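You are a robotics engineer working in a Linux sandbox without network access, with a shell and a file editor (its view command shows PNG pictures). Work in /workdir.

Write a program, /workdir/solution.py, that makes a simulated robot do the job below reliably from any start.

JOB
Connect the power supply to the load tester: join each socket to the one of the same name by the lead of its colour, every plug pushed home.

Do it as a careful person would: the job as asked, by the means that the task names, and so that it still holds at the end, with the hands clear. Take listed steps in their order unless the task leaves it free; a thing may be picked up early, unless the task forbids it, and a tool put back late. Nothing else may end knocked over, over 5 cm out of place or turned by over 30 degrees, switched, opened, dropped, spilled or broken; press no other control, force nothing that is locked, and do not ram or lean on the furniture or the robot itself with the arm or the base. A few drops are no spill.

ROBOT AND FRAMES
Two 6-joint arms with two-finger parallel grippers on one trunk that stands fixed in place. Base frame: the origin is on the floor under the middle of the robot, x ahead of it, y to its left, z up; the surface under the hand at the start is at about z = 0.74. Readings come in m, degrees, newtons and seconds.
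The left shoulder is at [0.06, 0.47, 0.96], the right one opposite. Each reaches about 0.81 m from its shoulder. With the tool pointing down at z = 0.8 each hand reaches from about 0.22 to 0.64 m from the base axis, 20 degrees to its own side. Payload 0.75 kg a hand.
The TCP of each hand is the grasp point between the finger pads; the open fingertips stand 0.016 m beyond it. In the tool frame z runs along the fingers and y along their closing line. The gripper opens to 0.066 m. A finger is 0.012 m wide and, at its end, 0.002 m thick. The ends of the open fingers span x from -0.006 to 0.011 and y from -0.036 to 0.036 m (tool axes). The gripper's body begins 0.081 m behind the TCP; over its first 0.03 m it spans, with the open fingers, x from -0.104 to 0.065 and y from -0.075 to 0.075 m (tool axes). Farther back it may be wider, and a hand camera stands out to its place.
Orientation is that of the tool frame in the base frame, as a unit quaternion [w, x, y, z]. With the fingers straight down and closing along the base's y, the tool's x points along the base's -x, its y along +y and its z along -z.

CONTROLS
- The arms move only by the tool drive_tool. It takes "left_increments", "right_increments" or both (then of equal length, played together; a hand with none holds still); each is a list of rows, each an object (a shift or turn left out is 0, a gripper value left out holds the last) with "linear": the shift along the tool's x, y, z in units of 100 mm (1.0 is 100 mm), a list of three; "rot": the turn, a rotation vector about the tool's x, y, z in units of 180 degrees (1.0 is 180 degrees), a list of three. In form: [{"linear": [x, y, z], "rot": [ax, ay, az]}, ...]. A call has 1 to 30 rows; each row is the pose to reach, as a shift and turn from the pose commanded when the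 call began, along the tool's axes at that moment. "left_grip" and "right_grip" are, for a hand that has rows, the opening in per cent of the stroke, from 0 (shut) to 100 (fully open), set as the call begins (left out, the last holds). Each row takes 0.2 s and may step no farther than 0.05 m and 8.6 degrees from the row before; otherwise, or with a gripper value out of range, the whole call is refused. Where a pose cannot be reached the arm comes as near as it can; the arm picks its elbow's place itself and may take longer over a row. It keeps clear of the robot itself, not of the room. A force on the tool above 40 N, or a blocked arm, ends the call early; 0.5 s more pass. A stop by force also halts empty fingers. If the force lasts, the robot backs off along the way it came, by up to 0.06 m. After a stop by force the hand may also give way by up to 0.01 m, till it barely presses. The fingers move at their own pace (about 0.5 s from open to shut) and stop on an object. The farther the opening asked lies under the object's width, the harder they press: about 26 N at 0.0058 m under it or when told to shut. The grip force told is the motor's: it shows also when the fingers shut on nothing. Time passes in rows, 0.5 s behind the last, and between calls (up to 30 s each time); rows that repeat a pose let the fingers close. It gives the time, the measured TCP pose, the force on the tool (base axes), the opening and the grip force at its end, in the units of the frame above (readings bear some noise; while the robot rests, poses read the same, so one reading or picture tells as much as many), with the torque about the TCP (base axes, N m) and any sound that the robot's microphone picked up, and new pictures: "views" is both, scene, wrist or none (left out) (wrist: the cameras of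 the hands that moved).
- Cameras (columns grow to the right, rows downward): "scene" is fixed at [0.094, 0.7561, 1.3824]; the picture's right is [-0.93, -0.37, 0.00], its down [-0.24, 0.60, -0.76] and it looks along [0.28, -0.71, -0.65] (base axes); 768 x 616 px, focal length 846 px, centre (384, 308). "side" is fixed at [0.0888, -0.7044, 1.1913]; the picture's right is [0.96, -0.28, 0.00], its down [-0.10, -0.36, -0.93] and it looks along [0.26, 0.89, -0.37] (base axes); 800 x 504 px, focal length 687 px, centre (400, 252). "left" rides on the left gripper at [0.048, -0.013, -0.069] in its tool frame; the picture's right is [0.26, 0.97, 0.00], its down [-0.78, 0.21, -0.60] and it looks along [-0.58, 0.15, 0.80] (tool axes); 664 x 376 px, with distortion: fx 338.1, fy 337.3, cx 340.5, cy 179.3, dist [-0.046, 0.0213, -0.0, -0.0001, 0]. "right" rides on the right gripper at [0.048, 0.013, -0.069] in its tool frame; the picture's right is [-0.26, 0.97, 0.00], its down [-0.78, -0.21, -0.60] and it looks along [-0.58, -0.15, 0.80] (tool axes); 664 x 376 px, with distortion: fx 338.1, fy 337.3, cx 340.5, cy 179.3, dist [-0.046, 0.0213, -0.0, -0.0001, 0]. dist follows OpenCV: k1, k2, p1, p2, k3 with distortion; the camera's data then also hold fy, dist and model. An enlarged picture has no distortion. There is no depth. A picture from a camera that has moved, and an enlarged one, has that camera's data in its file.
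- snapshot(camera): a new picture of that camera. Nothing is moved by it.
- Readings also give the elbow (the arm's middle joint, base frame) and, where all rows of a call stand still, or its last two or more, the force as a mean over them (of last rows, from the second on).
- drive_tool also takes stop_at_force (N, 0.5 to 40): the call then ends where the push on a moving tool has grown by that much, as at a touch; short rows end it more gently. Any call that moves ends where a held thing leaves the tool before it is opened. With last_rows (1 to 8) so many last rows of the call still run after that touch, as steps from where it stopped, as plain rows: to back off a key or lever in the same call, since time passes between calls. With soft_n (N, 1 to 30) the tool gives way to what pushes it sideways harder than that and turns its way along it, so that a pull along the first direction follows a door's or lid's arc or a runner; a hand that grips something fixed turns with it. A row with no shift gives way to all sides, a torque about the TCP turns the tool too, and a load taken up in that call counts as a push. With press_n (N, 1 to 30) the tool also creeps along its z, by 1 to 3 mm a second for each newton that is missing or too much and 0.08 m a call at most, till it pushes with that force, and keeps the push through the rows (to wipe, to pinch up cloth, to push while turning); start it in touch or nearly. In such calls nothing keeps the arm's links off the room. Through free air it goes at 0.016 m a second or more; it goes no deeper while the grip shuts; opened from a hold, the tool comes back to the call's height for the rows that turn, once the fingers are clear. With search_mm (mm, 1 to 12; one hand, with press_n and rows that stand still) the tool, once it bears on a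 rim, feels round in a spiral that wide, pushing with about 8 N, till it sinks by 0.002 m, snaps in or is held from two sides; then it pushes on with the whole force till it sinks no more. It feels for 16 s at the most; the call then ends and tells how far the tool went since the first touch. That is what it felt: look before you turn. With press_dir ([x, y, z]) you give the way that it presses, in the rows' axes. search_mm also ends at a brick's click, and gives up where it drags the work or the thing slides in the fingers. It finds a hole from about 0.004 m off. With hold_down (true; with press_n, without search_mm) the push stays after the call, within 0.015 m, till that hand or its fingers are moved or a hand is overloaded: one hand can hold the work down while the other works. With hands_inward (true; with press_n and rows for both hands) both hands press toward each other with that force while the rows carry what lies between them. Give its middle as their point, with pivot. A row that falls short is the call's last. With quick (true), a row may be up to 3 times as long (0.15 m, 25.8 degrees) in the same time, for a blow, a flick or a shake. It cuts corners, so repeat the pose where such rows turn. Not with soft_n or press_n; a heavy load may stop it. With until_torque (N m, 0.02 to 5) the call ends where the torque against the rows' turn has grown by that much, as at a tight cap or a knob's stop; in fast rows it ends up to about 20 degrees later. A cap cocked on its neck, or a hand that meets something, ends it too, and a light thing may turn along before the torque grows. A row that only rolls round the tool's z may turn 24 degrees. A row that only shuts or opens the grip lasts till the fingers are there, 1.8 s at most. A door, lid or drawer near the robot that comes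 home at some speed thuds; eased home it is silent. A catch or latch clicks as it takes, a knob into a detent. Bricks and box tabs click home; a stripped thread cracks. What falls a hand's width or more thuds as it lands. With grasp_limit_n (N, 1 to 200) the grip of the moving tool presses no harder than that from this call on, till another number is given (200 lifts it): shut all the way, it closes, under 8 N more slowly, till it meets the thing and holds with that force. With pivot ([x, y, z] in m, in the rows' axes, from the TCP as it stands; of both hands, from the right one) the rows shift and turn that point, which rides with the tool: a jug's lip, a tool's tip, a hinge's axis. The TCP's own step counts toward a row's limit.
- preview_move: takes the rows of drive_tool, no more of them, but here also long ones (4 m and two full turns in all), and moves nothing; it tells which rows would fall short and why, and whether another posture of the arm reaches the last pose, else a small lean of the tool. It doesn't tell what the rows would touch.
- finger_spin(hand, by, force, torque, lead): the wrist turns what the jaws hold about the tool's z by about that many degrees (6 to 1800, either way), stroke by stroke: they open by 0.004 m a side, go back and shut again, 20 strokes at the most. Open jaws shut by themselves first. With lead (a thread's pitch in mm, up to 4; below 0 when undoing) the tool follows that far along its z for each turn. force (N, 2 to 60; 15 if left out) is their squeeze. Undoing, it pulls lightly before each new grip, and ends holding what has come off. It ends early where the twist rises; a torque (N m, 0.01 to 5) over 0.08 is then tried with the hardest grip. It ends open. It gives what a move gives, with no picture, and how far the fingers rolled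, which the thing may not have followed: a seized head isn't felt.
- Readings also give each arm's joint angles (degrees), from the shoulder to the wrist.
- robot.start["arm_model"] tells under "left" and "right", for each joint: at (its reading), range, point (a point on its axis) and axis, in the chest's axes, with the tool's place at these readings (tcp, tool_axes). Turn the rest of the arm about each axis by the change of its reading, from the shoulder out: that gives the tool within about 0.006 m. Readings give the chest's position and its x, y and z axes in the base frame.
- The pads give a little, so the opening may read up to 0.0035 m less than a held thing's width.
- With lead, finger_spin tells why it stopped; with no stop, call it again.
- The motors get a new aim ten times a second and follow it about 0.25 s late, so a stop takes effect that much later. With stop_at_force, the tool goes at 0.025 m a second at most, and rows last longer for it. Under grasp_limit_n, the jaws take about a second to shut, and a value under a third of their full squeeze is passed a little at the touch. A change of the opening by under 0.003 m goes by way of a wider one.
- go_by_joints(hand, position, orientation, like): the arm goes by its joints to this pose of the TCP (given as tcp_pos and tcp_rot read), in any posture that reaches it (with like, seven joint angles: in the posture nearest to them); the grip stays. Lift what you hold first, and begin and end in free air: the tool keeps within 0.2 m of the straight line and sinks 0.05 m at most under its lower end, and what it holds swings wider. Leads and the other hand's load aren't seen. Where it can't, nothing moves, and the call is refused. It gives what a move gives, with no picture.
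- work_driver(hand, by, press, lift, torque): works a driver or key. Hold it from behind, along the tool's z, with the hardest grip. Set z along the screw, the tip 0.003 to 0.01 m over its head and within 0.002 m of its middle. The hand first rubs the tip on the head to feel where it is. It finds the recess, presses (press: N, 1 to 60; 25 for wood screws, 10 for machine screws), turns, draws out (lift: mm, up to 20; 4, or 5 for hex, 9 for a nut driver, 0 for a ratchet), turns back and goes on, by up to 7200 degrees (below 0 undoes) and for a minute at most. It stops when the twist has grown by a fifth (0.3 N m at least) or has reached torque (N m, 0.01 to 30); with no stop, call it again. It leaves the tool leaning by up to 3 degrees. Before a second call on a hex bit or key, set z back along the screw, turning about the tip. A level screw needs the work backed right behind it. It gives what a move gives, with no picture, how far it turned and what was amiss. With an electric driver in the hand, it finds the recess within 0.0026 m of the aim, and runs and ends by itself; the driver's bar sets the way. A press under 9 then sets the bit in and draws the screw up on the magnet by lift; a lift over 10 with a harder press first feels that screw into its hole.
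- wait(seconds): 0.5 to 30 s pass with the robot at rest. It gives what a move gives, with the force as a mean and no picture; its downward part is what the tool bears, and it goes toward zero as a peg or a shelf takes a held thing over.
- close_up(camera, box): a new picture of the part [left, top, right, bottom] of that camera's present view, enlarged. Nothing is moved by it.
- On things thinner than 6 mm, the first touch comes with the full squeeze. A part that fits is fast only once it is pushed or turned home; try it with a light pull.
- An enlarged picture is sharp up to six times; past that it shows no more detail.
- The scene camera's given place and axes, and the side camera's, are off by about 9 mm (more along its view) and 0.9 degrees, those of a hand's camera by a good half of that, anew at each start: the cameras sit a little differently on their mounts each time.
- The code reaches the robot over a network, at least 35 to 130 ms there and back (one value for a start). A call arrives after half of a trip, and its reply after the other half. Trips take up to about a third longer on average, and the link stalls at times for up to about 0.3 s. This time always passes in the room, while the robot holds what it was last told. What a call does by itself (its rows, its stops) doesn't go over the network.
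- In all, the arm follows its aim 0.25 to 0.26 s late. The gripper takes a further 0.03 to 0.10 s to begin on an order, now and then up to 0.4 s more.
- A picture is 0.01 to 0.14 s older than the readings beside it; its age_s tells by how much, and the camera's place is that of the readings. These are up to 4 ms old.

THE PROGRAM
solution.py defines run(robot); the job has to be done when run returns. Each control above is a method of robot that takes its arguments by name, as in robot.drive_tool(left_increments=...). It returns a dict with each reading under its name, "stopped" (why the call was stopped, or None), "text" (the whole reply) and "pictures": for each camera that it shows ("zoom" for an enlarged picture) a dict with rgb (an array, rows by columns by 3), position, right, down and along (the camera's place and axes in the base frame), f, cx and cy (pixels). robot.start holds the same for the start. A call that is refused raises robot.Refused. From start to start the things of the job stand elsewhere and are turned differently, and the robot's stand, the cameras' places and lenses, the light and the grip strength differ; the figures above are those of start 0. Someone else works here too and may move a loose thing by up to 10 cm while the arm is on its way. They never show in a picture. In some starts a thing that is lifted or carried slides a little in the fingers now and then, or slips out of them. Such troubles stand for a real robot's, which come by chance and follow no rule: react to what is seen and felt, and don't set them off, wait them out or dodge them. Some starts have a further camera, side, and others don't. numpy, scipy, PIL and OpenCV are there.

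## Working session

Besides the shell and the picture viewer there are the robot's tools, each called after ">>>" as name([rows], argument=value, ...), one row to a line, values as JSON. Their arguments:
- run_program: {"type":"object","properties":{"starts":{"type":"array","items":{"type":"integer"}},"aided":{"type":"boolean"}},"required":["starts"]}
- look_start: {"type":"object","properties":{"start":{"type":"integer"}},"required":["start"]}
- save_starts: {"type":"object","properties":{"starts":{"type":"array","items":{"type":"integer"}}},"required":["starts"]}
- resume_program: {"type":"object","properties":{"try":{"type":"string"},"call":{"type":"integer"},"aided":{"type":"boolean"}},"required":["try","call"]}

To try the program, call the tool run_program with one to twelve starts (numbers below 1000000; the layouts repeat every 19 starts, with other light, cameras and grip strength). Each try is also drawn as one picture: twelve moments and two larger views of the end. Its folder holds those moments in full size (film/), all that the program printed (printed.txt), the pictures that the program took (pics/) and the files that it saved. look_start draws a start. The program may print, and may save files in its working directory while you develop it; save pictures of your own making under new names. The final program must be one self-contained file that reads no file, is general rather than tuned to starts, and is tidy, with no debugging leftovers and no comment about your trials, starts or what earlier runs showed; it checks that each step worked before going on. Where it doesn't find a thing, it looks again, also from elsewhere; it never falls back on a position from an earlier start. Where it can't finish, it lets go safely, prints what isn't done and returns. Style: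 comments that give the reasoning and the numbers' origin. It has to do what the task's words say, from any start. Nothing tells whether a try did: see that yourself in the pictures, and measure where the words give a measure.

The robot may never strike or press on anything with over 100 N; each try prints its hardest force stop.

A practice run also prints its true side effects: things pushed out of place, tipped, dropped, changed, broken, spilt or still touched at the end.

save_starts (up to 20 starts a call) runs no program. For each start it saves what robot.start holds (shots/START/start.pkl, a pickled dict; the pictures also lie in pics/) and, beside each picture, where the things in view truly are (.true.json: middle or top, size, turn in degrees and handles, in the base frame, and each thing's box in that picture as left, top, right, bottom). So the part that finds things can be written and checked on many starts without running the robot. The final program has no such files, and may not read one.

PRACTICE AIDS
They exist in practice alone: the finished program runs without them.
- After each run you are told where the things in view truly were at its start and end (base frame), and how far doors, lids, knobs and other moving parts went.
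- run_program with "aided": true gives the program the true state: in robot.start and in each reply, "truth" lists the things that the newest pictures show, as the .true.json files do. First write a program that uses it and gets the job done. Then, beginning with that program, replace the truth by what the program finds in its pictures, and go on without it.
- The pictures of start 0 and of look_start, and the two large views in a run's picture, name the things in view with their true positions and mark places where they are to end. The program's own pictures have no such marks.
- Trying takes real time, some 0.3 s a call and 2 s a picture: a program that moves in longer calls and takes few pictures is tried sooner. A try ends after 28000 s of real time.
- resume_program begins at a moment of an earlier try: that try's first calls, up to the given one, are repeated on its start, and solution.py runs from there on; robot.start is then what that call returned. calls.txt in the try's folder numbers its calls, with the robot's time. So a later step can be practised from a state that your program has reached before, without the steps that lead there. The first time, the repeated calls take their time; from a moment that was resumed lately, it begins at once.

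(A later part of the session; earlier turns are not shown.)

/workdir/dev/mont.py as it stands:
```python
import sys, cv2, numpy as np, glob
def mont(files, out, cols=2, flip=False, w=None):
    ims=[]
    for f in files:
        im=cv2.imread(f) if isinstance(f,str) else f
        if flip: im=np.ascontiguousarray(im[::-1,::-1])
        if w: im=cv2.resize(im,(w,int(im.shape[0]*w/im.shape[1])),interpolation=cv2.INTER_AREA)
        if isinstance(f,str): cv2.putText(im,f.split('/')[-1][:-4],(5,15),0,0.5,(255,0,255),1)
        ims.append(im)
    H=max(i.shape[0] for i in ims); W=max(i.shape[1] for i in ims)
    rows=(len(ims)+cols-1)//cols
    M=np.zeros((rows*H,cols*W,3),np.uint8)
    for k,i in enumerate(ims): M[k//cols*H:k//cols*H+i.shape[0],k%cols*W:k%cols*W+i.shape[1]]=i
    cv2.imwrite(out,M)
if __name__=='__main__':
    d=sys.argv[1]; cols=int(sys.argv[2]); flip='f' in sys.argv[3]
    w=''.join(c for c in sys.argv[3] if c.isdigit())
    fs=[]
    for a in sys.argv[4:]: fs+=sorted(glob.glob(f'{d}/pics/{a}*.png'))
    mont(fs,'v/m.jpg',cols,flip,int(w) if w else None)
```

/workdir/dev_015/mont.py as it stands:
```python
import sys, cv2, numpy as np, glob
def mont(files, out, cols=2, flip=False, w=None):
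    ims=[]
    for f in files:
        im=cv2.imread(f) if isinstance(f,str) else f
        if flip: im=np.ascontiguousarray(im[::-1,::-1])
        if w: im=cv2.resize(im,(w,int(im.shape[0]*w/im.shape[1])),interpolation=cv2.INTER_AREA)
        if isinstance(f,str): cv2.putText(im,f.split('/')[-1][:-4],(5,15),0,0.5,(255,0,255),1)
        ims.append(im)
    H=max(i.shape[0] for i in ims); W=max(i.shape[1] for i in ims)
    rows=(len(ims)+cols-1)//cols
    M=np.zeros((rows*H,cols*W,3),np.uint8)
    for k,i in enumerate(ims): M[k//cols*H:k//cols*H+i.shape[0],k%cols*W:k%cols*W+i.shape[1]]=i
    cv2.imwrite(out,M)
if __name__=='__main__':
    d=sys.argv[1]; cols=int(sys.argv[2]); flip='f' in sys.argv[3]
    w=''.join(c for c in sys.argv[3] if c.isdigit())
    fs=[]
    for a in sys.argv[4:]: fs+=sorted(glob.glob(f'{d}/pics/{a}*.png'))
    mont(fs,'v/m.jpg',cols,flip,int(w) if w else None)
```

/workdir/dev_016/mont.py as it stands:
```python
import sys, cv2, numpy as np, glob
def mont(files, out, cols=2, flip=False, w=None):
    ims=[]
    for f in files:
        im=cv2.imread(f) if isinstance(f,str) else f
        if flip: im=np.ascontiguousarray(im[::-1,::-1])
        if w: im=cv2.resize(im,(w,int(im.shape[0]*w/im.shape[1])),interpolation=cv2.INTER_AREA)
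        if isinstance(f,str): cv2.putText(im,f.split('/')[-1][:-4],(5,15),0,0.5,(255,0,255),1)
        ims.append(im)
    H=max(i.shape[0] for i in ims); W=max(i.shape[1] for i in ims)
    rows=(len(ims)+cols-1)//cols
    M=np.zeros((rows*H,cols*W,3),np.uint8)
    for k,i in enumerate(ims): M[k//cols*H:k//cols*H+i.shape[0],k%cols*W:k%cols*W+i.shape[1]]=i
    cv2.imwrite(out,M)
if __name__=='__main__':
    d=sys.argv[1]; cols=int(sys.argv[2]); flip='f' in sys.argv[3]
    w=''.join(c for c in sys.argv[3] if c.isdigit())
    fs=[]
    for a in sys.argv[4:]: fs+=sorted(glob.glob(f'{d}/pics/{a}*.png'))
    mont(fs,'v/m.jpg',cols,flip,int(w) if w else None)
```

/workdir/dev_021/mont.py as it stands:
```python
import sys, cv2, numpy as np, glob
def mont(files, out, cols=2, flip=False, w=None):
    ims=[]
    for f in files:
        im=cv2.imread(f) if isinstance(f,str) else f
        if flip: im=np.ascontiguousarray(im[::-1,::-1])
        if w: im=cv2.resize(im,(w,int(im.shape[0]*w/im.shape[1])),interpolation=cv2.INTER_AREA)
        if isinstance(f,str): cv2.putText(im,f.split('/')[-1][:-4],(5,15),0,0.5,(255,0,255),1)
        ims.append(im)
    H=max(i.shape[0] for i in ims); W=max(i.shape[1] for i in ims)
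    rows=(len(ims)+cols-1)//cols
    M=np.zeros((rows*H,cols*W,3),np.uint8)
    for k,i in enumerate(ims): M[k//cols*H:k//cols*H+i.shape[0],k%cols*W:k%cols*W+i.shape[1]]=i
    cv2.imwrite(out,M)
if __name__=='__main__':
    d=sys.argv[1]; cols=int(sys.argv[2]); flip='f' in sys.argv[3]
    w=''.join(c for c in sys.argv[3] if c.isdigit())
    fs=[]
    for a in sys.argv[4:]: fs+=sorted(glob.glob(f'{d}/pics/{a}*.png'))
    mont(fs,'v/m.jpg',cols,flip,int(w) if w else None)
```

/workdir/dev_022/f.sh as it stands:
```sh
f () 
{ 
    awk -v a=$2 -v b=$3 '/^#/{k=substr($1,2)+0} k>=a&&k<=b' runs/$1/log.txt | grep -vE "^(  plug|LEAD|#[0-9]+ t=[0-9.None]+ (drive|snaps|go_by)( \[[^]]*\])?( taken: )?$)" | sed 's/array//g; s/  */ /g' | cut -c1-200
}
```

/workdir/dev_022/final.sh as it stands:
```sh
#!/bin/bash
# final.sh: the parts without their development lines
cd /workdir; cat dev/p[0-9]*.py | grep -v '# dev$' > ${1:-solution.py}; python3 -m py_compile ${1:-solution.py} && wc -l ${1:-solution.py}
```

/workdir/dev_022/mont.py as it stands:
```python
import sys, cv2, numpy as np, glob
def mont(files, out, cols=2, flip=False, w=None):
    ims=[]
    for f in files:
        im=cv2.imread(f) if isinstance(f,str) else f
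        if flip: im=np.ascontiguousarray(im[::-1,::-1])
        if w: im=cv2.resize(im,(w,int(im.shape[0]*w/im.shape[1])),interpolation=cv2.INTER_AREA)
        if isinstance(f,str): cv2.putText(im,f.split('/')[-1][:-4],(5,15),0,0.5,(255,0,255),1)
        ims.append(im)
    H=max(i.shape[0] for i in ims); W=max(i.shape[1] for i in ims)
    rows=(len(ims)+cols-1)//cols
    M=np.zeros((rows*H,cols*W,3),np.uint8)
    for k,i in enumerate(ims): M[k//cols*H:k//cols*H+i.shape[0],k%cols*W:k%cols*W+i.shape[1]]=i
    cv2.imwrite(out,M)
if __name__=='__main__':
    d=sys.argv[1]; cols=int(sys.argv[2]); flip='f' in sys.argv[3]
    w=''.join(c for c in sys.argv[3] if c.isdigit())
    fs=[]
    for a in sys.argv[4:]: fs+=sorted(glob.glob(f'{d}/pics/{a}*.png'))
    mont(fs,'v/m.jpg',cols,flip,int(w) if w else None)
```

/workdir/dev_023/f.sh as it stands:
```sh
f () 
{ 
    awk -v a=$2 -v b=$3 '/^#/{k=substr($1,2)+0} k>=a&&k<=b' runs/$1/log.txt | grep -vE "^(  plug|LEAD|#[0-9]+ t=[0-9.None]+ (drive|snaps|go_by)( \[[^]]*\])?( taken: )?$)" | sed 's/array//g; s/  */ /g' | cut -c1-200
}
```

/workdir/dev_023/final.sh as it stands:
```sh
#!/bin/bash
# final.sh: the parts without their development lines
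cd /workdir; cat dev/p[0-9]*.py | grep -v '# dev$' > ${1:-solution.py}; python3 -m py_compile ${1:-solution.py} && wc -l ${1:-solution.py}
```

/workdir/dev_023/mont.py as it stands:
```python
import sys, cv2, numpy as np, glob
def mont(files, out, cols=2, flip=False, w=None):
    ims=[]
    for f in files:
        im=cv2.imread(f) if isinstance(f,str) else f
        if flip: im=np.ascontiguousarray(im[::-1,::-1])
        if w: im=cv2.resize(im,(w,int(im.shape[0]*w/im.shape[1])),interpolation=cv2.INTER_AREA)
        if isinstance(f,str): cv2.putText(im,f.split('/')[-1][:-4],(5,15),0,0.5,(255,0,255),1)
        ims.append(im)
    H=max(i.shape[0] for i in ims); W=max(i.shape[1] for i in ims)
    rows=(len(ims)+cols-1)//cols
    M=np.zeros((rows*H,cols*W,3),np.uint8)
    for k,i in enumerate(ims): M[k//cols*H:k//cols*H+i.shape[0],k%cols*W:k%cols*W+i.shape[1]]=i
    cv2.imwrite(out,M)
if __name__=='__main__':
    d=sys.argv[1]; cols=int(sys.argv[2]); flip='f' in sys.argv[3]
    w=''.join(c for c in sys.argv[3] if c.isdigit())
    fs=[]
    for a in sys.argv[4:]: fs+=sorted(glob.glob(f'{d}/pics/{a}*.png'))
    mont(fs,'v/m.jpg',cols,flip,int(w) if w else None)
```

>>> run_program(starts=[1005,1013,1020,1007,1015,1016,1019,1021,1022,1024,1025,1028], aided=true)

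```text
start 1005: the program ran to its end; ended at 1554 s after 643 calls; force stops 0; side effects: none; picture: runs/033_start1005/film.png
truly, at the start (base frame, m): orange test lead middle [0.228, -0.103, 0.744]; orange block plug middle [0.218, 0.118, 0.746], turned -3.0 degrees; orange block plug middle [0.24, -0.323, 0.746], turned 178.0 degrees; blue test lead middle [0.277, -0.05, 0.745]; blue block plug middle [0.296, 0.166, 0.746], turned 5.0 degrees; blue block plug middle [0.201, -0.255, 0.747], turned 153.0 degrees; red test lead middle [0.334, -0.11, 0.744]; red block plug middle [0.317, 0.11, 0.746], turned 6.0 degrees; red block plug middle [0.363, -0.329, 0.746], turned -167.0 degrees; yellow test lead middle [0.378, -0.02, 0.744]; yellow block plug middle [0.384, 0.201, 0.746], turned -3.0 degrees; yellow block plug middle [0.386, -0.241, 0.746], turned -176.0 degrees; green test lead middle [0.436, -0.089, 0.744]; green block plug middle [0.411, 0.131, 0.746], turned 6.0 degrees; green block plug middle [0.46, -0.308, 0.746], turned -174.0 degrees; one key cap middle [0.5, 0.388, 0.754], turned -90.0 degrees
truly, at the end (base frame, m): orange test lead middle [0.373, -0.001, 0.763]; orange block plug middle [0.457, 0.141, 0.767], turned -89.0 degrees; orange block plug middle [0.457, -0.077, 0.768], turned -90.0 degrees; blue test lead middle [0.367, -0.047, 0.758]; blue block plug middle [0.457, 0.089, 0.766], turned -89.0 degrees; blue block plug middle [0.457, -0.181, 0.768], turned -89.0 degrees; red test lead middle [0.374, -0.109, 0.757]; red block plug middle [0.457, 0.043, 0.766], turned -88.0 degrees; red block plug middle [0.456, -0.275, 0.768], turned -95.0 degrees; yellow test lead middle [0.356, -0.012, 0.775];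 yellow block plug middle [0.457, 0.109, 0.802], turned -90.0 degrees; yellow block plug middle [0.457, -0.133, 0.768], turned -90.0 degrees; green test lead middle [0.374, -0.074, 0.767]; green block plug middle [0.457, 0.065, 0.802], turned -90.0 degrees; green block plug middle [0.457, -0.226, 0.768], turned -92.0 degrees; one key cap middle [0.5, 0.388, 0.754], turned -90.0 degrees
Setback: the right hand has no proper hold on the green lead.
Setback: the right hand has no proper hold on the orange lead.
Setback: something holds the right hand back.
Setback: something holds the right hand back.
Setback: something holds the right hand back.
Setback: something holds the right hand back.
Setback: the right hand has no proper hold on the green lead.
Setback: something holds the right hand back.
Setback: something holds the right hand back.
Setback: stopped in row 3 (left hand): the arm was blocked; the commanded pose is now the measured one.
All ten plugs are home.
r>@21 b>@39 y>@59 g>@78 !90 r@96 b@134 g@174 o>@213 o@230 DROPo1/2.2 !242 o>@254 o>@272 o@290 !298 g+@308 !318 g+@322 !333 g+@337 !346 g+@350 DROPg1/1.1 !366 g+@375 o@405 !410 o>@416 o@434 !439 o@443 g+@492 r+@521 y@547 !615 t 1554.3

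start 1013: the program ran to its end; ended at 1792 s after 707 calls; force stops 0; side effects: none; picture: runs/033_start1013/film.png
truly, at the start (base frame, m): orange test lead middle [0.236, -0.06, 0.744]; orange block plug middle [0.247, 0.16, 0.746], turned -3.0 degrees; orange block plug middle [0.224, -0.281, 0.746], turned 177.0 degrees; blue test lead middle [0.266, -0.124, 0.744]; blue block plug middle [0.278, 0.097, 0.746], turned -3.0 degrees; blue block plug middle [0.254, -0.344, 0.746], turned 177.0 degrees; red test lead middle [0.452, 0.039, 0.744]; red block plug middle [0.434, 0.258, 0.746], turned 13.0 degrees; red block plug middle [0.439, -0.181, 0.746], turned 176.0 degrees; yellow test lead middle [0.36, -0.101, 0.744]; yellow block plug middle [0.367, 0.12, 0.746], turned -2.0 degrees; yellow block plug middle [0.353, -0.322, 0.746], turned 178.0 degrees; green test lead middle [0.414, -0.114, 0.744]; green block plug middle [0.389, 0.105, 0.746], turned 13.0 degrees; green block plug middle [0.419, -0.335, 0.746], turned -179.0 degrees; one key cap middle [0.5, 0.388, 0.754], turned -90.0 degrees
truly, at the end (base frame, m): orange test lead middle [0.365, 0.003, 0.762]; orange block plug middle [0.457, 0.141, 0.766], turned -89.0 degrees; orange block plug middle [0.457, -0.077, 0.769], turned -89.0 degrees; blue test lead middle [0.361, -0.047, 0.755]; blue block plug middle [0.457, 0.089, 0.766], turned -89.0 degrees; blue block plug middle [0.457, -0.181, 0.768], turned -91.0 degrees; red test lead middle [0.379, -0.117, 0.754]; red block plug middle [0.457, 0.043, 0.766], turned -89.0 degrees; red block plug middle [0.457, -0.277, 0.767], turned -90.0 degrees; yellow test lead middle [0.356, -0.012, 0.775]; yellow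 block plug middle [0.457, 0.109, 0.802], turned -90.0 degrees; yellow block plug middle [0.457, -0.133, 0.768], turned -90.0 degrees; green test lead middle [0.372, -0.068, 0.766]; green block plug middle [0.457, 0.065, 0.801], turned -90.0 degrees; green block plug middle [0.457, -0.226, 0.768], turned -93.0 degrees; one key cap middle [0.5, 0.388, 0.754], turned -90.0 degrees
Setback: the right hand has no proper hold on the orange lead.
Setback: something holds the right hand back.
Setback: something holds the right hand back.
Setback: something holds the right hand back.
Setback: something holds the right hand back.
Setback: something holds the right hand back.
Setback: something holds the right hand back.
Setback: the green lead is not where it was.
Setback: something holds the right hand back.
Setback: the right hand has no proper hold on the blue lead.
Not seen to be home: green at the supply
y>@21 g>@38 r>@56 r@74 b@111 o>@147 g@166 o@205 DROPo1/2.2 !217 o>@229 o>@249 o@269 !274 o@280 !285 o>@291 o>@309 o>@330 o@350 g+@421 !430 r+@434 g+@463 !472 g+@476 !485 g+@489 !498 g+@502 !507 g+@511 !520 g+>@524 b+@543 DROPb1/1.2 !556 b+@561 g+@587 y@616 t 1791.8

start 1020: the program ran to its end; ended at 1772 s after 613 calls; force stops 0; side effects: none; picture: runs/033_start1020/film.png
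truly, at the start (base frame, m): orange test lead middle [0.247, -0.085, 0.744]; orange block plug middle [0.258, 0.135, 0.746], turned -3.0 degrees; orange block plug middle [0.236, -0.306, 0.746], turned 177.0 degrees; blue test lead middle [0.408, 0.025, 0.747]; blue block plug middle [0.371, 0.243, 0.746], turned 8.0 degrees; blue block plug middle [0.454, -0.191, 0.747], turned -167.0 degrees; red test lead middle [0.346, -0.059, 0.744]; red block plug middle [0.336, 0.162, 0.746], turned 4.0 degrees; red block plug middle [0.363, -0.279, 0.746], turned -174.0 degrees; yellow test lead middle [0.428, 0.066, 0.744]; yellow block plug middle [0.476, 0.282, 0.746], turned -10.0 degrees; yellow block plug middle [0.375, -0.148, 0.746], turned 167.0 degrees; green test lead middle [0.419, -0.05, 0.746]; green block plug middle [0.367, 0.162, 0.747], turned 111.0 degrees; green block plug middle [0.425, -0.27, 0.747], turned -92.0 degrees
truly, at the end (base frame, m): orange test lead middle [0.365, -0.053, 0.752]; orange block plug middle [0.334, 0.161, 0.748], turned -4.0 degrees; orange block plug middle [0.447, -0.256, 0.746], turned -153.0 degrees; blue test lead middle [0.362, 0.003, 0.753]; blue block plug middle [0.457, 0.139, 0.766], turned -90.0 degrees; blue block plug middle [0.457, -0.131, 0.768], turned -90.0 degrees; red test lead middle [0.376, -0.068, 0.758]; red block plug middle [0.456, 0.092, 0.766], turned -87.0 degrees; red block plug middle [0.457, -0.227, 0.768], turned -91.0 degrees; yellow test lead middle [0.3, 0.036, 0.744]; yellow block plug middle [0.305, 0.257, 0.746], turned 0.0 degrees; yellow block plug middle [0.297, -0.185, 0.746], turned -180.0 degrees; green test lead middle [0.368, -0.031, 0.769]; green block plug middle [0.457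, 0.114, 0.802], turned 178.0 degrees; green block plug middle [0.457, -0.177, 0.768], turned 59.0 degrees; one key cap middle [0.5, 0.438, 0.754], turned -90.0 degrees
Setback: the right hand has no proper hold on the orange lead.
Setback: there is no way to take hold of the orange lead.
Setback: there is no way to take hold of the orange lead.
Setback: there is no way to take hold of the orange lead.
Setback: there is no way to take hold of the orange lead.
Setback: there is no way to take hold of the orange lead.
Setback: there is no way to take hold of the orange lead.
Setback: there is no way to take hold of the orange lead.
Setback: there is no way to take hold of the orange lead.
Setback: there is no way to take hold of the orange lead.
Setback: there is no way to take hold of the orange lead.
Setback: there is no way to take hold of the orange lead.
Setback: there is no way to take hold of the orange lead.
Setback: there is no way to take hold of the orange lead.
Setback: there is no way to take hold of the orange lead.
Setback: there is no way to take hold of the orange lead.
Not seen to be home: orange at the supply, orange at the tester, yellow at the supply, yellow at the tester
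g>@19 b>@39 g>@56 y>@74 b@96 r@135 g@176 o>@218 o@238 DROPo1/2.2 !250 o>@264 o>@286 o>@304 o>@324 o>@346 o>@364 o>@385 o>@403 o>@422 o>@440 o>@458 o>@477 o>@495 o>@515 o>@535 o>@553 o@570 !570 o@573 !573 o@576 !576 o@579 !579 o@582 !582 o@585 !585 o@588 !588 o@591 !591 o@594 !594 o@597 !597 o@600 !600 o@603 !603 o@606 !606 o@609 !609 o@612 !612 t 1771.9

start 1007: the program ran to its end; ended at 2109 s after 752 calls; force stops 0; side effects: none; picture: runs/033_start1007/film.png
truly, at the start (base frame, m): orange test lead middle [0.228, 0.101, 0.744]; orange block plug middle [0.236, 0.322, 0.746], turned -2.0 degrees; orange block plug middle [0.22, -0.12, 0.746], turned 178.0 degrees; blue test lead middle [0.322, 0.131, 0.744]; blue block plug middle [0.37, 0.347, 0.746], turned -13.0 degrees; blue block plug middle [0.274, -0.084, 0.746], turned 167.0 degrees; red test lead middle [0.341, 0.033, 0.746]; red block plug middle [0.312, 0.251, 0.747], turned 11.0 degrees; red block plug middle [0.354, -0.188, 0.746], turned -178.0 degrees; yellow test lead middle [0.451, 0.016, 0.744]; yellow block plug middle [0.457, 0.237, 0.746], turned -1.0 degrees; yellow block plug middle [0.432, -0.204, 0.746], turned 172.0 degrees; green test lead middle [0.44, 0.098, 0.746]; green block plug middle [0.43, 0.319, 0.746], turned 0.0 degrees; green block plug middle [0.458, -0.122, 0.747], turned -175.0 degrees
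truly, at the end (base frame, m): orange test lead middle [0.352, 0.184, 0.755]; orange block plug middle [0.457, 0.291, 0.766], turned -90.0 degrees; orange block plug middle [0.457, 0.073, 0.768], turned -90.0 degrees; blue test lead middle [0.359, 0.102, 0.755]; blue block plug middle [0.456, 0.238, 0.766], turned -85.0 degrees; blue block plug middle [0.456, -0.029, 0.768], turned -95.0 degrees; red test lead middle [0.378, 0.033, 0.756]; red block plug middle [0.457, 0.193, 0.766], turned -90.0 degrees; red block plug middle [0.457, -0.127, 0.768], turned -91.0 degrees; yellow test lead middle [0.304, 0.074, 0.747]; yellow block plug middle [0.266, 0.287, 0.747], turned 13.0 degrees; yellow block plug middle [0.274, -0.136, 0.746], turned 160.0 degrees; green test lead middle [0.365, 0.073, 0.765]; green block plug middle [0.456, 0.213, 0.8], turned -82.0 degrees; green block plug middle [0.456, -0.075, 0.768], turned -96.0 degrees; one key cap middle [0.5, 0.538, 0.754], turned -90.0 degrees
Setback: the left hand has no proper hold on the orange lead.
Setback: the right hand has no proper hold on the yellow lead.
Setback: the yellow lead is not where it was.
Setback: the yellow lead is not where it was.
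Setback: stopped in row 9 (right hand): the arm was blocked; the commanded pose is now the measured one.
Setback: there is no way to take hold of the yellow lead.
Setback: there is no way to take hold of the yellow lead.
Setback: there is no way to take hold of the yellow lead.
Setback: there is no way to take hold of the yellow lead.
Setback: there is no way to take hold of the yellow lead.
Setback: there is no way to take hold of the yellow lead.
Not seen to be home: yellow at the supply, yellow at the tester
r>@21 b>@39 g>@57 y>@74 r@91 b@129 g@168 o>@208 o@224 o+@255 DROPo1/1.1 !265 o+@270 y@299 DROPy1/2.2 !314 y>@326 y>@346 y@368 !373 y@379 !384 y>@388 y@406 !420 g+@438 y>@465 y>@485 y>@503 y>@522 y>@541 y>@559 y>@577 y>@595 y>@612 y>@630 y>@651 y>@668 y>@688 y>@706 y@724 !726 y@729 !731 y@734 !736 y@739 !741 y@744 !746 y@749 !751 t 2109.3

start 1015: the program ran to its end; ended at 2056 s after 733 calls; force stops 0; side effects: none; picture: runs/033_start1015/film.png
truly, at the start (base frame, m): orange test lead middle [0.275, 0.0, 0.744]; orange block plug middle [0.259, 0.22, 0.746], turned 4.0 degrees; orange block plug middle [0.29, -0.221, 0.746], turned -176.0 degrees; blue test lead middle [0.346, 0.128, 0.744]; blue block plug middle [0.372, 0.348, 0.746], turned -7.0 degrees; blue block plug middle [0.32, -0.091, 0.746], turned 173.0 degrees; red test lead middle [0.384, -0.017, 0.744]; red block plug middle [0.376, 0.203, 0.746], turned 2.0 degrees; red block plug middle [0.393, -0.238, 0.746], turned -178.0 degrees; yellow test lead middle [0.414, 0.055, 0.744]; yellow block plug middle [0.411, 0.276, 0.746], turned 1.0 degrees; yellow block plug middle [0.417, -0.166, 0.746], turned -179.0 degrees; green test lead middle [0.5, 0.099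, 0.744]; green block plug middle [0.489, 0.319, 0.746], turned 9.0 degrees; green block plug middle [0.49, -0.122, 0.746], turned 176.0 degrees
truly, at the end (base frame, m): orange test lead middle [0.4, 0.132, 0.761]; orange block plug middle [0.506, 0.241, 0.766], turned -89.0 degrees; orange block plug middle [0.506, 0.024, 0.768], turned -91.0 degrees; blue test lead middle [0.432, 0.054, 0.762]; blue block plug middle [0.506, 0.187, 0.766], turned -84.0 degrees; blue block plug middle [0.546, -0.012, 0.81], turned -62.0 degrees; red test lead middle [0.416, -0.022, 0.754]; red block plug middle [0.504, 0.139, 0.766], turned -75.0 degrees; red block plug middle [0.503, -0.174, 0.767], turned -97.0 degrees; yellow test lead middle [0.406, 0.086, 0.779]; yellow block plug middle [0.507, 0.209, 0.802], turned 90.0 degrees; yellow block plug middle [0.507, -0.033, 0.768], turned 90.0 degrees; green test lead middle [0.419, 0.021, 0.769]; green block plug middle [0.507, 0.165, 0.802], turned -88.0 degrees; green block plug middle [0.507, -0.127, 0.768], turned -91.0 degrees; one key cap middle [0.55, 0.488, 0.754], turned -90.0 degrees
Setback: the left hand has no proper hold on the orange lead.
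Setback: the right hand has no proper hold on the yellow lead.
Setback: stopped in row 9 (right hand): the arm was blocked; the commanded pose is now the measured one.
Setback: the yellow lead is not where it was.
Setback: the yellow lead is not where it was.
Setback: the yellow lead is not where it was.
Setback: the yellow lead is not where it was.
Setback: the yellow lead is not where it was.
Setback: the yellow lead is not where it was.
Setback: the yellow lead is not where it was.
Setback: there is no way to take hold of the blue lead.
Setback: there is no way to take hold of the blue lead.
Setback: there is no way to take hold of the blue lead.
Setback: there is no way to take hold of the blue lead.
Setback: there is no way to take hold of the blue lead.
Setback: there is no way to take hold of the blue lead.
Setback: there is no way to take hold of the blue lead.
Setback: there is no way to take hold of the blue lead.
Setback: there is no way to take hold of the blue lead.
Not seen to be home: blue at the tester, red at the supply, red at the tester, green at the tester
g>@21 b@42 y>@110 r@130 g@170 o@211 o+@244 DROPo1/1.2 !257 o+@262 y@293 DROPy1/2.2 !306 y>@318 y>@336 y@357 !371 y>@412 y>@429 y>@448 y>@466 g+@486 g+@491 y@520 !525 y@529 !534 y@538 !543 y@549 !554 y>@558 y@578 !583 y@587 !592 y@596 !601 y>@606 y@624 b+>@706 !706 b+>@709 !709 b+>@712 !712 b+>@717 !717 b+>@720 !720 b+>@723 !723 b+>@726 !726 b+>@729 !729 b+>@732 !732 t 2056.2

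start 1016: the program ran to its end; ended at 945 s after 389 calls; force stops 0; side effects: none; picture: runs/033_start1016/film.png
truly, at the start (base frame, m): orange test lead middle [0.247, 0.028, 0.744]; orange block plug middle [0.245, 0.249, 0.746], turned 0.0 degrees; orange block plug middle [0.249, -0.193, 0.746], turned -180.0 degrees; blue test lead middle [0.278, 0.106, 0.744]; blue block plug middle [0.269, 0.327, 0.746], turned 2.0 degrees; blue block plug middle [0.288, -0.114, 0.746], turned -178.0 degrees; red test lead middle [0.325, -0.024, 0.744]; red block plug middle [0.343, 0.196, 0.746], turned -5.0 degrees; red block plug middle [0.306, -0.244, 0.746], turned 175.0 degrees; yellow test lead middle [0.391, 0.127, 0.744]; yellow block plug middle [0.405, 0.348, 0.746], turned -4.0 degrees; yellow block plug middle [0.385, -0.094, 0.746], turned 178.0 degrees; green test lead middle [0.411, -0.003, 0.744]; green block plug middle [0.419, 0.218, 0.747], turned 86.0 degrees; green block plug middle [0.419, -0.223, 0.747], turned 92.0 degrees
truly, at the end (base frame, m): orange test lead middle [0.351, 0.133, 0.761]; orange block plug middle [0.457, 0.241, 0.766], turned -90.0 degrees; orange block plug middle [0.457, 0.023, 0.769], turned -90.0 degrees; blue test lead middle [0.363, 0.064, 0.755]; blue block plug middle [0.457, 0.189, 0.766], turned -90.0 degrees; blue block plug middle [0.457, -0.081, 0.768], turned -91.0 degrees; red test lead middle [0.377, -0.016, 0.755]; red block plug middle [0.457, 0.143, 0.766], turned -89.0 degrees; red block plug middle [0.456, -0.176, 0.768], turned -93.0 degrees; yellow test lead middle [0.36, 0.087, 0.778]; yellow block plug middle [0.457, 0.209, 0.802], turned -90.0 degrees; yellow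 block plug middle [0.457, -0.033, 0.768], turned -90.0 degrees; green test lead middle [0.366, 0.023, 0.771]; green block plug middle [0.457, 0.165, 0.802], turned 10.0 degrees; green block plug middle [0.456, -0.125, 0.768], turned 173.0 degrees; one key cap middle [0.5, 0.488, 0.754], turned -90.0 degrees
Setback: the right hand has no proper hold on the orange lead.
Setback: the right hand has no proper hold on the yellow lead.
Setback: stopped in row 6 (right hand): the arm was blocked; the commanded pose is now the measured one.
All ten plugs are home.
r>@21 o>@37 y>@55 g>@73 r@91 b@128 g@166 o@207 DROPo1/2.1 !216 o@226 y@264 DROPy1/2.2 !276 y>@288 y>@306 y@325 !381 t 945.1

start 1019: the program ran to its end; ended at 1839 s after 655 calls; force stops 0; side effects: none; picture: runs/033_start1019/film.png
truly, at the start (base frame, m): orange test lead middle [0.273, 0.053, 0.744]; orange block plug middle [0.284, 0.274, 0.746], turned -3.0 degrees; orange block plug middle [0.261, -0.167, 0.746], turned 177.0 degrees; blue test lead middle [0.373, 0.124, 0.744]; blue block plug middle [0.383, 0.344, 0.746], turned -3.0 degrees; blue block plug middle [0.369, -0.097, 0.746], turned -179.0 degrees; red test lead middle [0.351, 0.029, 0.744]; red block plug middle [0.362, 0.25, 0.746], turned -2.0 degrees; red block plug middle [0.348, -0.192, 0.746], turned -177.0 degrees; yellow test lead middle [0.51, 0.163, 0.744]; yellow block plug middle [0.515, 0.384, 0.746], turned -1.0 degrees; yellow block plug middle [0.505, -0.058, 0.746], turned 179.0 degrees; green test lead middle [0.448, 0.097, 0.744]; green block plug middle [0.452, 0.318, 0.746], turned -1.0 degrees; green block plug middle [0.444, -0.124, 0.746], turned 179.0 degrees
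truly, at the end (base frame, m): orange test lead middle [0.401, 0.182, 0.759]; orange block plug middle [0.507, 0.291, 0.766], turned -90.0 degrees; orange block plug middle [0.507, 0.073, 0.768], turned -90.0 degrees; blue test lead middle [0.379, 0.102, 0.75]; blue block plug middle [0.507, 0.239, 0.766], turned -90.0 degrees; blue block plug middle [0.389, -0.087, 0.751], turned -130.0 degrees; red test lead middle [0.428, 0.034, 0.755]; red block plug middle [0.507, 0.193, 0.766], turned -90.0 degrees; red block plug middle [0.507, -0.126, 0.767], turned -91.0 degrees; yellow test lead middle [0.406, 0.139, 0.773]; yellow block plug middle [0.507, 0.259, 0.802], turned -90.0 degrees; yellow block plug middle [0.507, 0.017, 0.768], turned -90.0 degrees; green test lead middle [0.42, 0.07, 0.767]; green block plug middle [0.507, 0.215, 0.802], turned -89.0 degrees; green block plug middle [0.507, -0.077, 0.768], turned -90.0 degrees; one key cap middle [0.55, 0.538, 0.754], turned -90.0 degrees
Setback: the left hand has no proper hold on the orange lead.
Setback: the left hand has no proper hold on the yellow lead.
Setback: something holds the right hand back.
Setback: stopped in row 4 (right hand): the held thing left the tool; the commanded pose is now the measured one.
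Setback: the right hand has no proper hold on the blue lead.
Setback: the blue lead is not where it was.
Setback: the blue lead is not where it was.
Setback: the blue lead is not where it was.
Setback: the blue lead is not where it was.
Setback: something holds the right hand back.
Setback: the blue lead is not where it was.
Setback: the blue lead is not where it was.
Setback: the blue lead is not where it was.
Setback: the blue lead is not where it was.
Setback: the blue lead is not where it was.
Setback: the blue lead is not where it was.
Setback: the blue lead is not where it was.
Setback: the blue lead is not where it was.
Setback: the blue lead is not where it was.
Setback: the blue lead is not where it was.
Setback: the blue lead is not where it was.
Setback: the blue lead is not where it was.
Setback: the blue lead is not where it was.
Setback: the blue lead is not where it was.
Not seen to be home: blue at the tester
g>@20 r>@39 y>@58 r@76 b@115 g@154 o@194 o+@224 DROPo1/1.2 !236 o+@241 y@269 y+@302 DROPy1/1.2 !316 y+@321 b+>@358 !364 b+>@370 !377 b+>@385 !393 b+@401 !404 b+@410 !413 b+>@419 !422 b+@428 !431 b+>@437 !443 b+>@449 g+@490 b+@521 !524 b+@528 !531 b+@535 !538 b+@542 !545 b+>@549 b+@568 !571 b+@575 !578 b+@582 !585 b+@589 !592 b+@596 !599 b+>@603 b+@622 !625 b+@629 !632 b+@636 !639 b+@643 !646 b+@650 !653 t 1838.9

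start 1021: the program ran to its end; ended at 879 s after 356 calls; force stops 0; side effects: none; picture: runs/033_start1021/film.png
truly, at the start (base frame, m): orange test lead middle [0.29, 0.06, 0.744]; orange block plug middle [0.296, 0.281, 0.746], turned -2.0 degrees; orange block plug middle [0.284, -0.16, 0.746], turned 178.0 degrees; blue test lead middle [0.357, 0.086, 0.744]; blue block plug middle [0.354, 0.307, 0.746], turned 1.0 degrees; blue block plug middle [0.36, -0.134, 0.746], turned -179.0 degrees; red test lead middle [0.374, -0.003, 0.745]; red block plug middle [0.337, 0.214, 0.747], turned 17.0 degrees; red block plug middle [0.395, -0.223, 0.746], turned -174.0 degrees; yellow test lead middle [0.416, 0.089, 0.744]; yellow block plug middle [0.4, 0.309, 0.746], turned 6.0 degrees; yellow block plug middle [0.444, -0.13, 0.746], turned -167.0 degrees; green test lead middle [0.485, 0.044, 0.744]; green block plug middle [0.461, 0.263, 0.746], turned 6.0 degrees; green block plug middle [0.508, -0.176, 0.746], turned -174.0 degrees
truly, at the end (base frame, m): orange test lead middle [0.401, 0.132, 0.755]; orange block plug middle [0.507, 0.241, 0.767], turned -90.0 degrees; orange block plug middle [0.507, 0.023, 0.769], turned -90.0 degrees; blue test lead middle [0.412, 0.054, 0.754]; blue block plug middle [0.507, 0.189, 0.766], turned -90.0 degrees; blue block plug middle [0.507, -0.081, 0.768], turned -90.0 degrees; red test lead middle [0.427, -0.017, 0.762]; red block plug middle [0.507, 0.143, 0.766], turned -90.0 degrees; red block plug middle [0.507, -0.177, 0.768], turned -90.0 degrees; yellow test lead middle [0.407, 0.089, 0.768]; yellow block plug middle [0.507, 0.209, 0.802], turned -90.0 degrees; yellow block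 plug middle [0.507, -0.033, 0.768], turned -90.0 degrees; green test lead middle [0.418, 0.019, 0.776]; green block plug middle [0.507, 0.165, 0.802], turned -90.0 degrees; green block plug middle [0.507, -0.127, 0.768], turned -90.0 degrees; one key cap middle [0.55, 0.488, 0.754], turned -90.0 degrees
Setback: the right hand has no proper hold on the red lead.
Setback: the right hand has no proper hold on the green lead.
All ten plugs are home.
o>@19 r>@37 g>@53 b@72 o@107 o+@138 y@163 r@202 DROPr1/2.2 !214 r@226 g@265 DROPg1/2.2 !277 g>@291 g@312 t 879.3

start 1022: the program ran to its end; ended at 1147 s after 450 calls; force stops 0; side effects: none; picture: runs/033_start1022/film.png
truly, at the start (base frame, m): orange test lead middle [0.228, 0.118, 0.744]; orange block plug middle [0.234, 0.339, 0.746], turned -2.0 degrees; orange block plug middle [0.222, -0.103, 0.746], turned 178.0 degrees; blue test lead middle [0.321, 0.217, 0.744]; blue block plug middle [0.332, 0.438, 0.746], turned -4.0 degrees; blue block plug middle [0.316, -0.004, 0.746], turned -179.0 degrees; red test lead middle [0.305, 0.077, 0.744]; red block plug middle [0.321, 0.297, 0.752], turned -6.0 degrees; red block plug middle [0.293, -0.144, 0.746], turned 176.0 degrees; yellow test lead middle [0.428, 0.144, 0.746]; yellow block plug middle [0.458, 0.361, 0.746], turned -2.0 degrees; yellow block plug middle [0.363, -0.066, 0.747], turned 157.0 degrees; green test lead middle [0.413, 0.084, 0.744]; green block plug middle [0.391, 0.304, 0.746], turned 4.0 degrees; green block plug middle [0.428, -0.136, 0.746], turned -178.0 degrees; five key cap middle [0.542, 0.588, 0.754], turned -90.0 degrees
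truly, at the end (base frame, m): orange test lead middle [0.351, 0.232, 0.76]; orange block plug middle [0.457, 0.341, 0.767], turned -90.0 degrees; orange block plug middle [0.457, 0.123, 0.768], turned -90.0 degrees; blue test lead middle [0.363, 0.152, 0.755]; blue block plug middle [0.457, 0.288, 0.766], turned -87.0 degrees; blue block plug middle [0.457, 0.019, 0.768], turned -90.0 degrees; red test lead middle [0.378, 0.083, 0.754]; red block plug middle [0.457, 0.243, 0.766], turned -89.0 degrees; red block plug middle [0.457, -0.077, 0.767], turned -90.0 degrees; yellow test lead middle [0.356, 0.189, 0.774]; yellow block plug middle [0.457, 0.309, 0.802], turned -90.0 degrees; yellow block plug middle [0.457, 0.067, 0.769], turned -90.0 degrees; green test lead middle [0.369, 0.121, 0.767]; green block plug middle [0.457, 0.265, 0.802], turned -89.0 degrees; green block plug middle [0.457, -0.027, 0.768], turned -91.0 degrees; key drying rack middle [0.546, 0.63, 0.746], turned -90.0 degrees
Setback: stopped in row 4 (left hand): the held thing left the tool; the commanded pose is now the measured one.
Setback: the left hand has no proper hold on the orange lead.
Setback: the left hand has no proper hold on the yellow lead.
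All ten plugs are home.
y>@21 !28 r>@40 b>@58 y>@77 g>@94 r@111 b@147 g@187 o>@228 o@244 o+@274 DROPo1/1.1 !285 o+@290 y@316 y+@349 DROPy1/1.2 !366 y+@371 b+@405 t 1146.7

start 1024: the program ran to its end; ended at 873 s after 350 calls; force stops 0; side effects: none; picture: runs/033_start1024/film.png
truly, at the start (base frame, m): orange test lead middle [0.228, -0.103, 0.744]; orange block plug middle [0.218, 0.118, 0.746], turned -3.0 degrees; orange block plug middle [0.24, -0.323, 0.746], turned 178.0 degrees; blue test lead middle [0.277, -0.05, 0.745]; blue block plug middle [0.296, 0.166, 0.746], turned 5.0 degrees; blue block plug middle [0.201, -0.255, 0.747], turned 153.0 degrees; red test lead middle [0.334, -0.11, 0.744]; red block plug middle [0.317, 0.11, 0.746], turned 6.0 degrees; red block plug middle [0.363, -0.329, 0.746], turned -167.0 degrees; yellow test lead middle [0.378, -0.02, 0.744]; yellow block plug middle [0.384, 0.201, 0.746], turned -3.0 degrees; yellow block plug middle [0.386, -0.241, 0.746], turned -176.0 degrees; green test lead middle [0.436, -0.089, 0.744]; green block plug middle [0.411, 0.131, 0.746], turned 6.0 degrees; green block plug middle [0.46, -0.308, 0.746], turned -174.0 degrees; one key cap middle [0.5, 0.388, 0.754], turned -90.0 degrees
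truly, at the end (base frame, m): orange test lead middle [0.351, 0.032, 0.755]; orange block plug middle [0.457, 0.141, 0.767], turned -90.0 degrees; orange block plug middle [0.457, -0.077, 0.768], turned -90.0 degrees; blue test lead middle [0.362, -0.046, 0.753]; blue block plug middle [0.457, 0.089, 0.766], turned -90.0 degrees; blue block plug middle [0.457, -0.181, 0.768], turned -90.0 degrees; red test lead middle [0.377, -0.117, 0.762]; red block plug middle [0.457, 0.043, 0.766], turned -90.0 degrees; red block plug middle [0.457, -0.277, 0.768], turned -91.0 degrees; yellow test lead middle [0.357, -0.011, 0.769]; yellow block plug middle [0.457, 0.109, 0.802], turned -90.0 degrees; yellow block plug middle [0.457, -0.133, 0.768], turned -90.0 degrees; green test lead middle [0.368, -0.08, 0.776]; green block plug middle [0.457, 0.065, 0.802], turned -90.0 degrees; green block plug middle [0.457, -0.227, 0.768], turned -90.0 degrees; one key cap middle [0.5, 0.388, 0.754], turned -90.0 degrees
Setback: the right hand has no proper hold on the green lead.
Setback: the right hand has no proper hold on the red lead.
Setback: the right hand has no proper hold on the green lead.
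All ten plugs are home.
b>@21 r>@38 g>@55 !65 b@71 o>@110 o@126 y@165 r@206 DROPr1/2.2 !217 r@229 g@265 DROPg1/2.2 !280 g>@294 g@312 t 873.3

start 1025: the program ran to its end; ended at 811 s after 329 calls; force stops 0; side effects: none; picture: runs/033_start1025/film.png
truly, at the start (base frame, m): orange test lead middle [0.3, -0.086, 0.744]; orange block plug middle [0.309, 0.134, 0.746], turned -2.0 degrees; orange block plug middle [0.291, -0.307, 0.746], turned 178.0 degrees; blue test lead middle [0.331, 0.053, 0.744]; blue block plug middle [0.354, 0.273, 0.746], turned -6.0 degrees; blue block plug middle [0.309, -0.167, 0.746], turned 174.0 degrees; red test lead middle [0.393, -0.086, 0.744]; red block plug middle [0.378, 0.135, 0.746], turned 4.0 degrees; red block plug middle [0.408, -0.306, 0.746], turned -176.0 degrees; yellow test lead middle [0.427, 0.026, 0.744]; yellow block plug middle [0.434, 0.247, 0.746], turned -2.0 degrees; yellow block plug middle [0.419, -0.195, 0.746], turned 178.0 degrees; green test lead middle [0.486, -0.082, 0.744]; green block plug middle [0.494, 0.139, 0.746], turned -2.0 degrees; green block plug middle [0.477, -0.303, 0.746], turned 178.0 degrees
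truly, at the end (base frame, m): orange test lead middle [0.401, 0.082, 0.755]; orange block plug middle [0.507, 0.191, 0.767], turned -90.0 degrees; orange block plug middle [0.507, -0.027, 0.768], turned -90.0 degrees; blue test lead middle [0.412, 0.004, 0.754]; blue block plug middle [0.507, 0.139, 0.766], turned -90.0 degrees; blue block plug middle [0.507, -0.131, 0.769], turned -90.0 degrees; red test lead middle [0.427, -0.067, 0.762]; red block plug middle [0.507, 0.093, 0.766], turned -89.0 degrees; red block plug middle [0.507, -0.227, 0.768], turned -90.0 degrees; yellow test lead middle [0.407, 0.04, 0.769]; yellow block plug middle [0.507, 0.159, 0.802], turned -90.0 degrees; yellow block plug middle [0.507, -0.083, 0.768], turned -90.0 degrees; green test lead middle [0.418, -0.031, 0.776]; green block plug middle [0.507, 0.115, 0.802], turned -90.0 degrees; green block plug middle [0.507, -0.177, 0.768], turned -90.0 degrees; one key cap middle [0.55, 0.438, 0.754], turned -90.0 degrees
Setback: the right hand has no proper hold on the red lead.
Setback: the right hand has no proper hold on the green lead.
Setback: the left hand has no proper hold on the green lead.
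All ten plugs are home.
r>@21 b>@39 g>@55 b@74 o@111 y@149 r@189 DROPr1/2.1 !200 r@210 g@246 DROPg1/2.1 !261 g@271 !280 g@290 t 811.3

start 1028: the program ran to its end; ended at 1130 s after 470 calls; force stops 0; side effects: none; picture: runs/033_start1028/film.png
truly, at the start (base frame, m): orange test lead middle [0.281, 0.045, 0.744]; orange block plug middle [0.271, 0.266, 0.746], turned 3.0 degrees; orange block plug middle [0.292, -0.175, 0.746], turned -177.0 degrees; blue test lead middle [0.404, 0.138, 0.744]; blue block plug middle [0.453, 0.353, 0.747], turned -12.0 degrees; blue block plug middle [0.357, -0.078, 0.75], turned 168.0 degrees; red test lead middle [0.354, -0.028, 0.744]; red block plug middle [0.375, 0.192, 0.746], turned -6.0 degrees; red block plug middle [0.335, -0.248, 0.746], turned 174.0 degrees; yellow test lead middle [0.504, -0.025, 0.744]; yellow block plug middle [0.505, 0.196, 0.746], turned 1.0 degrees; yellow block plug middle [0.499, -0.246, 0.746], turned 179.0 degrees; green test lead middle [0.471, 0.092, 0.744]; green block plug middle [0.489, 0.313, 0.746], turned -5.0 degrees; green block plug middle [0.452, -0.128, 0.746], turned 175.0 degrees
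truly, at the end (base frame, m): orange test lead middle [0.401, 0.133, 0.754]; orange block plug middle [0.507, 0.241, 0.765], turned -90.0 degrees; orange block plug middle [0.507, 0.023, 0.768], turned -91.0 degrees; blue test lead middle [0.412, 0.053, 0.753]; blue block plug middle [0.507, 0.189, 0.766], turned -89.0 degrees; blue block plug middle [0.507, -0.081, 0.768], turned -90.0 degrees; red test lead middle [0.427, -0.017, 0.759]; red block plug middle [0.507, 0.143, 0.766], turned -89.0 degrees; red block plug middle [0.507, -0.177, 0.768], turned -90.0 degrees; yellow test lead middle [0.406, 0.089, 0.772]; yellow block plug middle [0.507, 0.209, 0.802], turned -90.0 degrees; yellow block plug middle [0.507, -0.033, 0.768], turned -90.0 degrees; green test lead middle [0.418, 0.02, 0.775]; green block plug middle [0.507, 0.165, 0.802], turned -90.0 degrees; green block plug middle [0.507, -0.127, 0.768], turned -90.0 degrees; one key cap middle [0.55, 0.488, 0.754], turned -90.0 degrees
Setback: stopped in row 5 (left hand): the held thing left the tool; the commanded pose is now the measured one.
Setback: stopped in row 9 (left hand): the held thing left the tool; the commanded pose is now the measured one.
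Setback: the left hand has no proper hold on the orange lead.
Setback: the left hand has no proper hold on the yellow lead.
All ten plugs are home.
o>@21 !31 g>@43 !54 b>@67 g>@88 g>@108 y>@126 b@145 r@184 o@222 o+@254 DROPo1/1.2 !269 o+@274 y@302 DROPy0/2.2 !319 y@331 y>@350 y>@368 y@386 g@428 t 1130.0
```

```bash
cd /workdir; bash dev/final.sh; cmp solution.py dev_025/final.py && echo same; source dev/f.sh; f 033_start1020 238 330 | grep -v "^inspect\|^refit\|^socket" | cut -c1-170; ls runs/033_start1020/chart* | tr '\n' ' ' | sed 's#runs/033_start1020/##g'
```

```text
2268 solution.py
same
PLAN o 0.33 o y None
TAKE left 0.07 plug [2. 0. 2.] (24, 6, 0) right 0.00 plug [2. 0. 2.] (24, 0, 0)
down left [ 0.2 1.4 -0.7 0.2 0. -0.5] [256.2 161.5 744.9] [-2.5 2.3 4.4]
down right [ 0.8 -0.4 0.7 -0.1 -0.2 0.2] [ 258.9 -274.1 741.4] [0.3 0.8 0.4]
shut left 41.6 [ 0.2 -0.4 -0.6 -0.4 -0.1 -0. ]
shut right 40.9 [-0.4 0.1 1.2 -0.2 0.2 0.1]
DROP orange 1 2
#249 t=621.7 drive heard: thud
SETBACK the right hand has no proper hold on the orange lead
PLAN o> 15.24 o> o y [259. 164.2]
TAKE left 0.22 plug [2. 0. 2.] (24, -6, 180)
down left [-0.1 1.3 -0.8 -0.3 -0.1 -0.2] [251.9 205.2 744.6] [-1.4 4.4 15. ]
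shut left 41.6 [-0.5 1.8 -0.2 0.4 0.1 -0.1]
PLAN o> 17.59 o> o y [331. 164.2]
TAKE left 0.36 cable [36. 0. 6.5] (6, 18, 0)
down left [ 1. -1.3 -3.8 0.1 0.4 -0.2] [238.5 161.4 743.2] [ 1.3 -0.9 8.8]
shut left 5.2 [ 1.1 1.2 -1.8 -0.1 -0.2 -0.1]
#299 t=760.8 drive heard: thud
PLAN o> 16.35 o> o y [259. 164.2]
TAKE left 0.07 plug [2. 0. 2.] (24, 6, 0)
down left [ 0.5 0.1 -0.9 0.1 -0. 0.1] [348.1 198.7 745.6] [-0.2 -0.3 1.6]
shut left 41.5 [ 0.1 -0.2 -0.2 0.2 0.1 0.2]
PLAN o> 15.56 o> o y [259. 164.2]
TAKE left 0.36 cable [36. 0. 6.5] (6, 18, 0)
chart_019.jpg chart_039.jpg chart_056.jpg chart_074.jpg chart_096.jpg chart_135.jpg chart_176.jpg chart_218.jpg chart_238.jpg chart_264.jpg chart_286.jpg chart_304.jpg chart_324.jpg chart_346.jpg chart_364.jpg chart_385.jpg chart_403.jpg chart_422.jpg chart_440.jpg chart_458.jpg chart_477.jpg chart_495.jpg chart_515.jpg chart_535.jpg chart_553.jpg chart_570.jpg chart_573.jpg chart_576.jpg chart_579.jpg chart_582.jpg chart_585.jpg chart_588.jpg chart_591.jpg chart_594.jpg chart_597.jpg chart_600.jpg chart_603.jpg chart_606.jpg chart_609.jpg chart_612.jpg 
```

```bash
cd /workdir; python3 - <<'E'
import sys; sys.path.insert(0,'/workdir/dev')
from mont import mont
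L=[(1020,264),(1020,286),(1020,304),(1020,403),(1007,326),(1007,346),(1007,368),(1007,406),(1007,465),(1007,541)]
mont([f'/workdir/runs/033_start{s}/chart_{k:03d}.jpg' for s,k in L],'/workdir/v/a.jpg',2)
E
```

```text
(no output)
```

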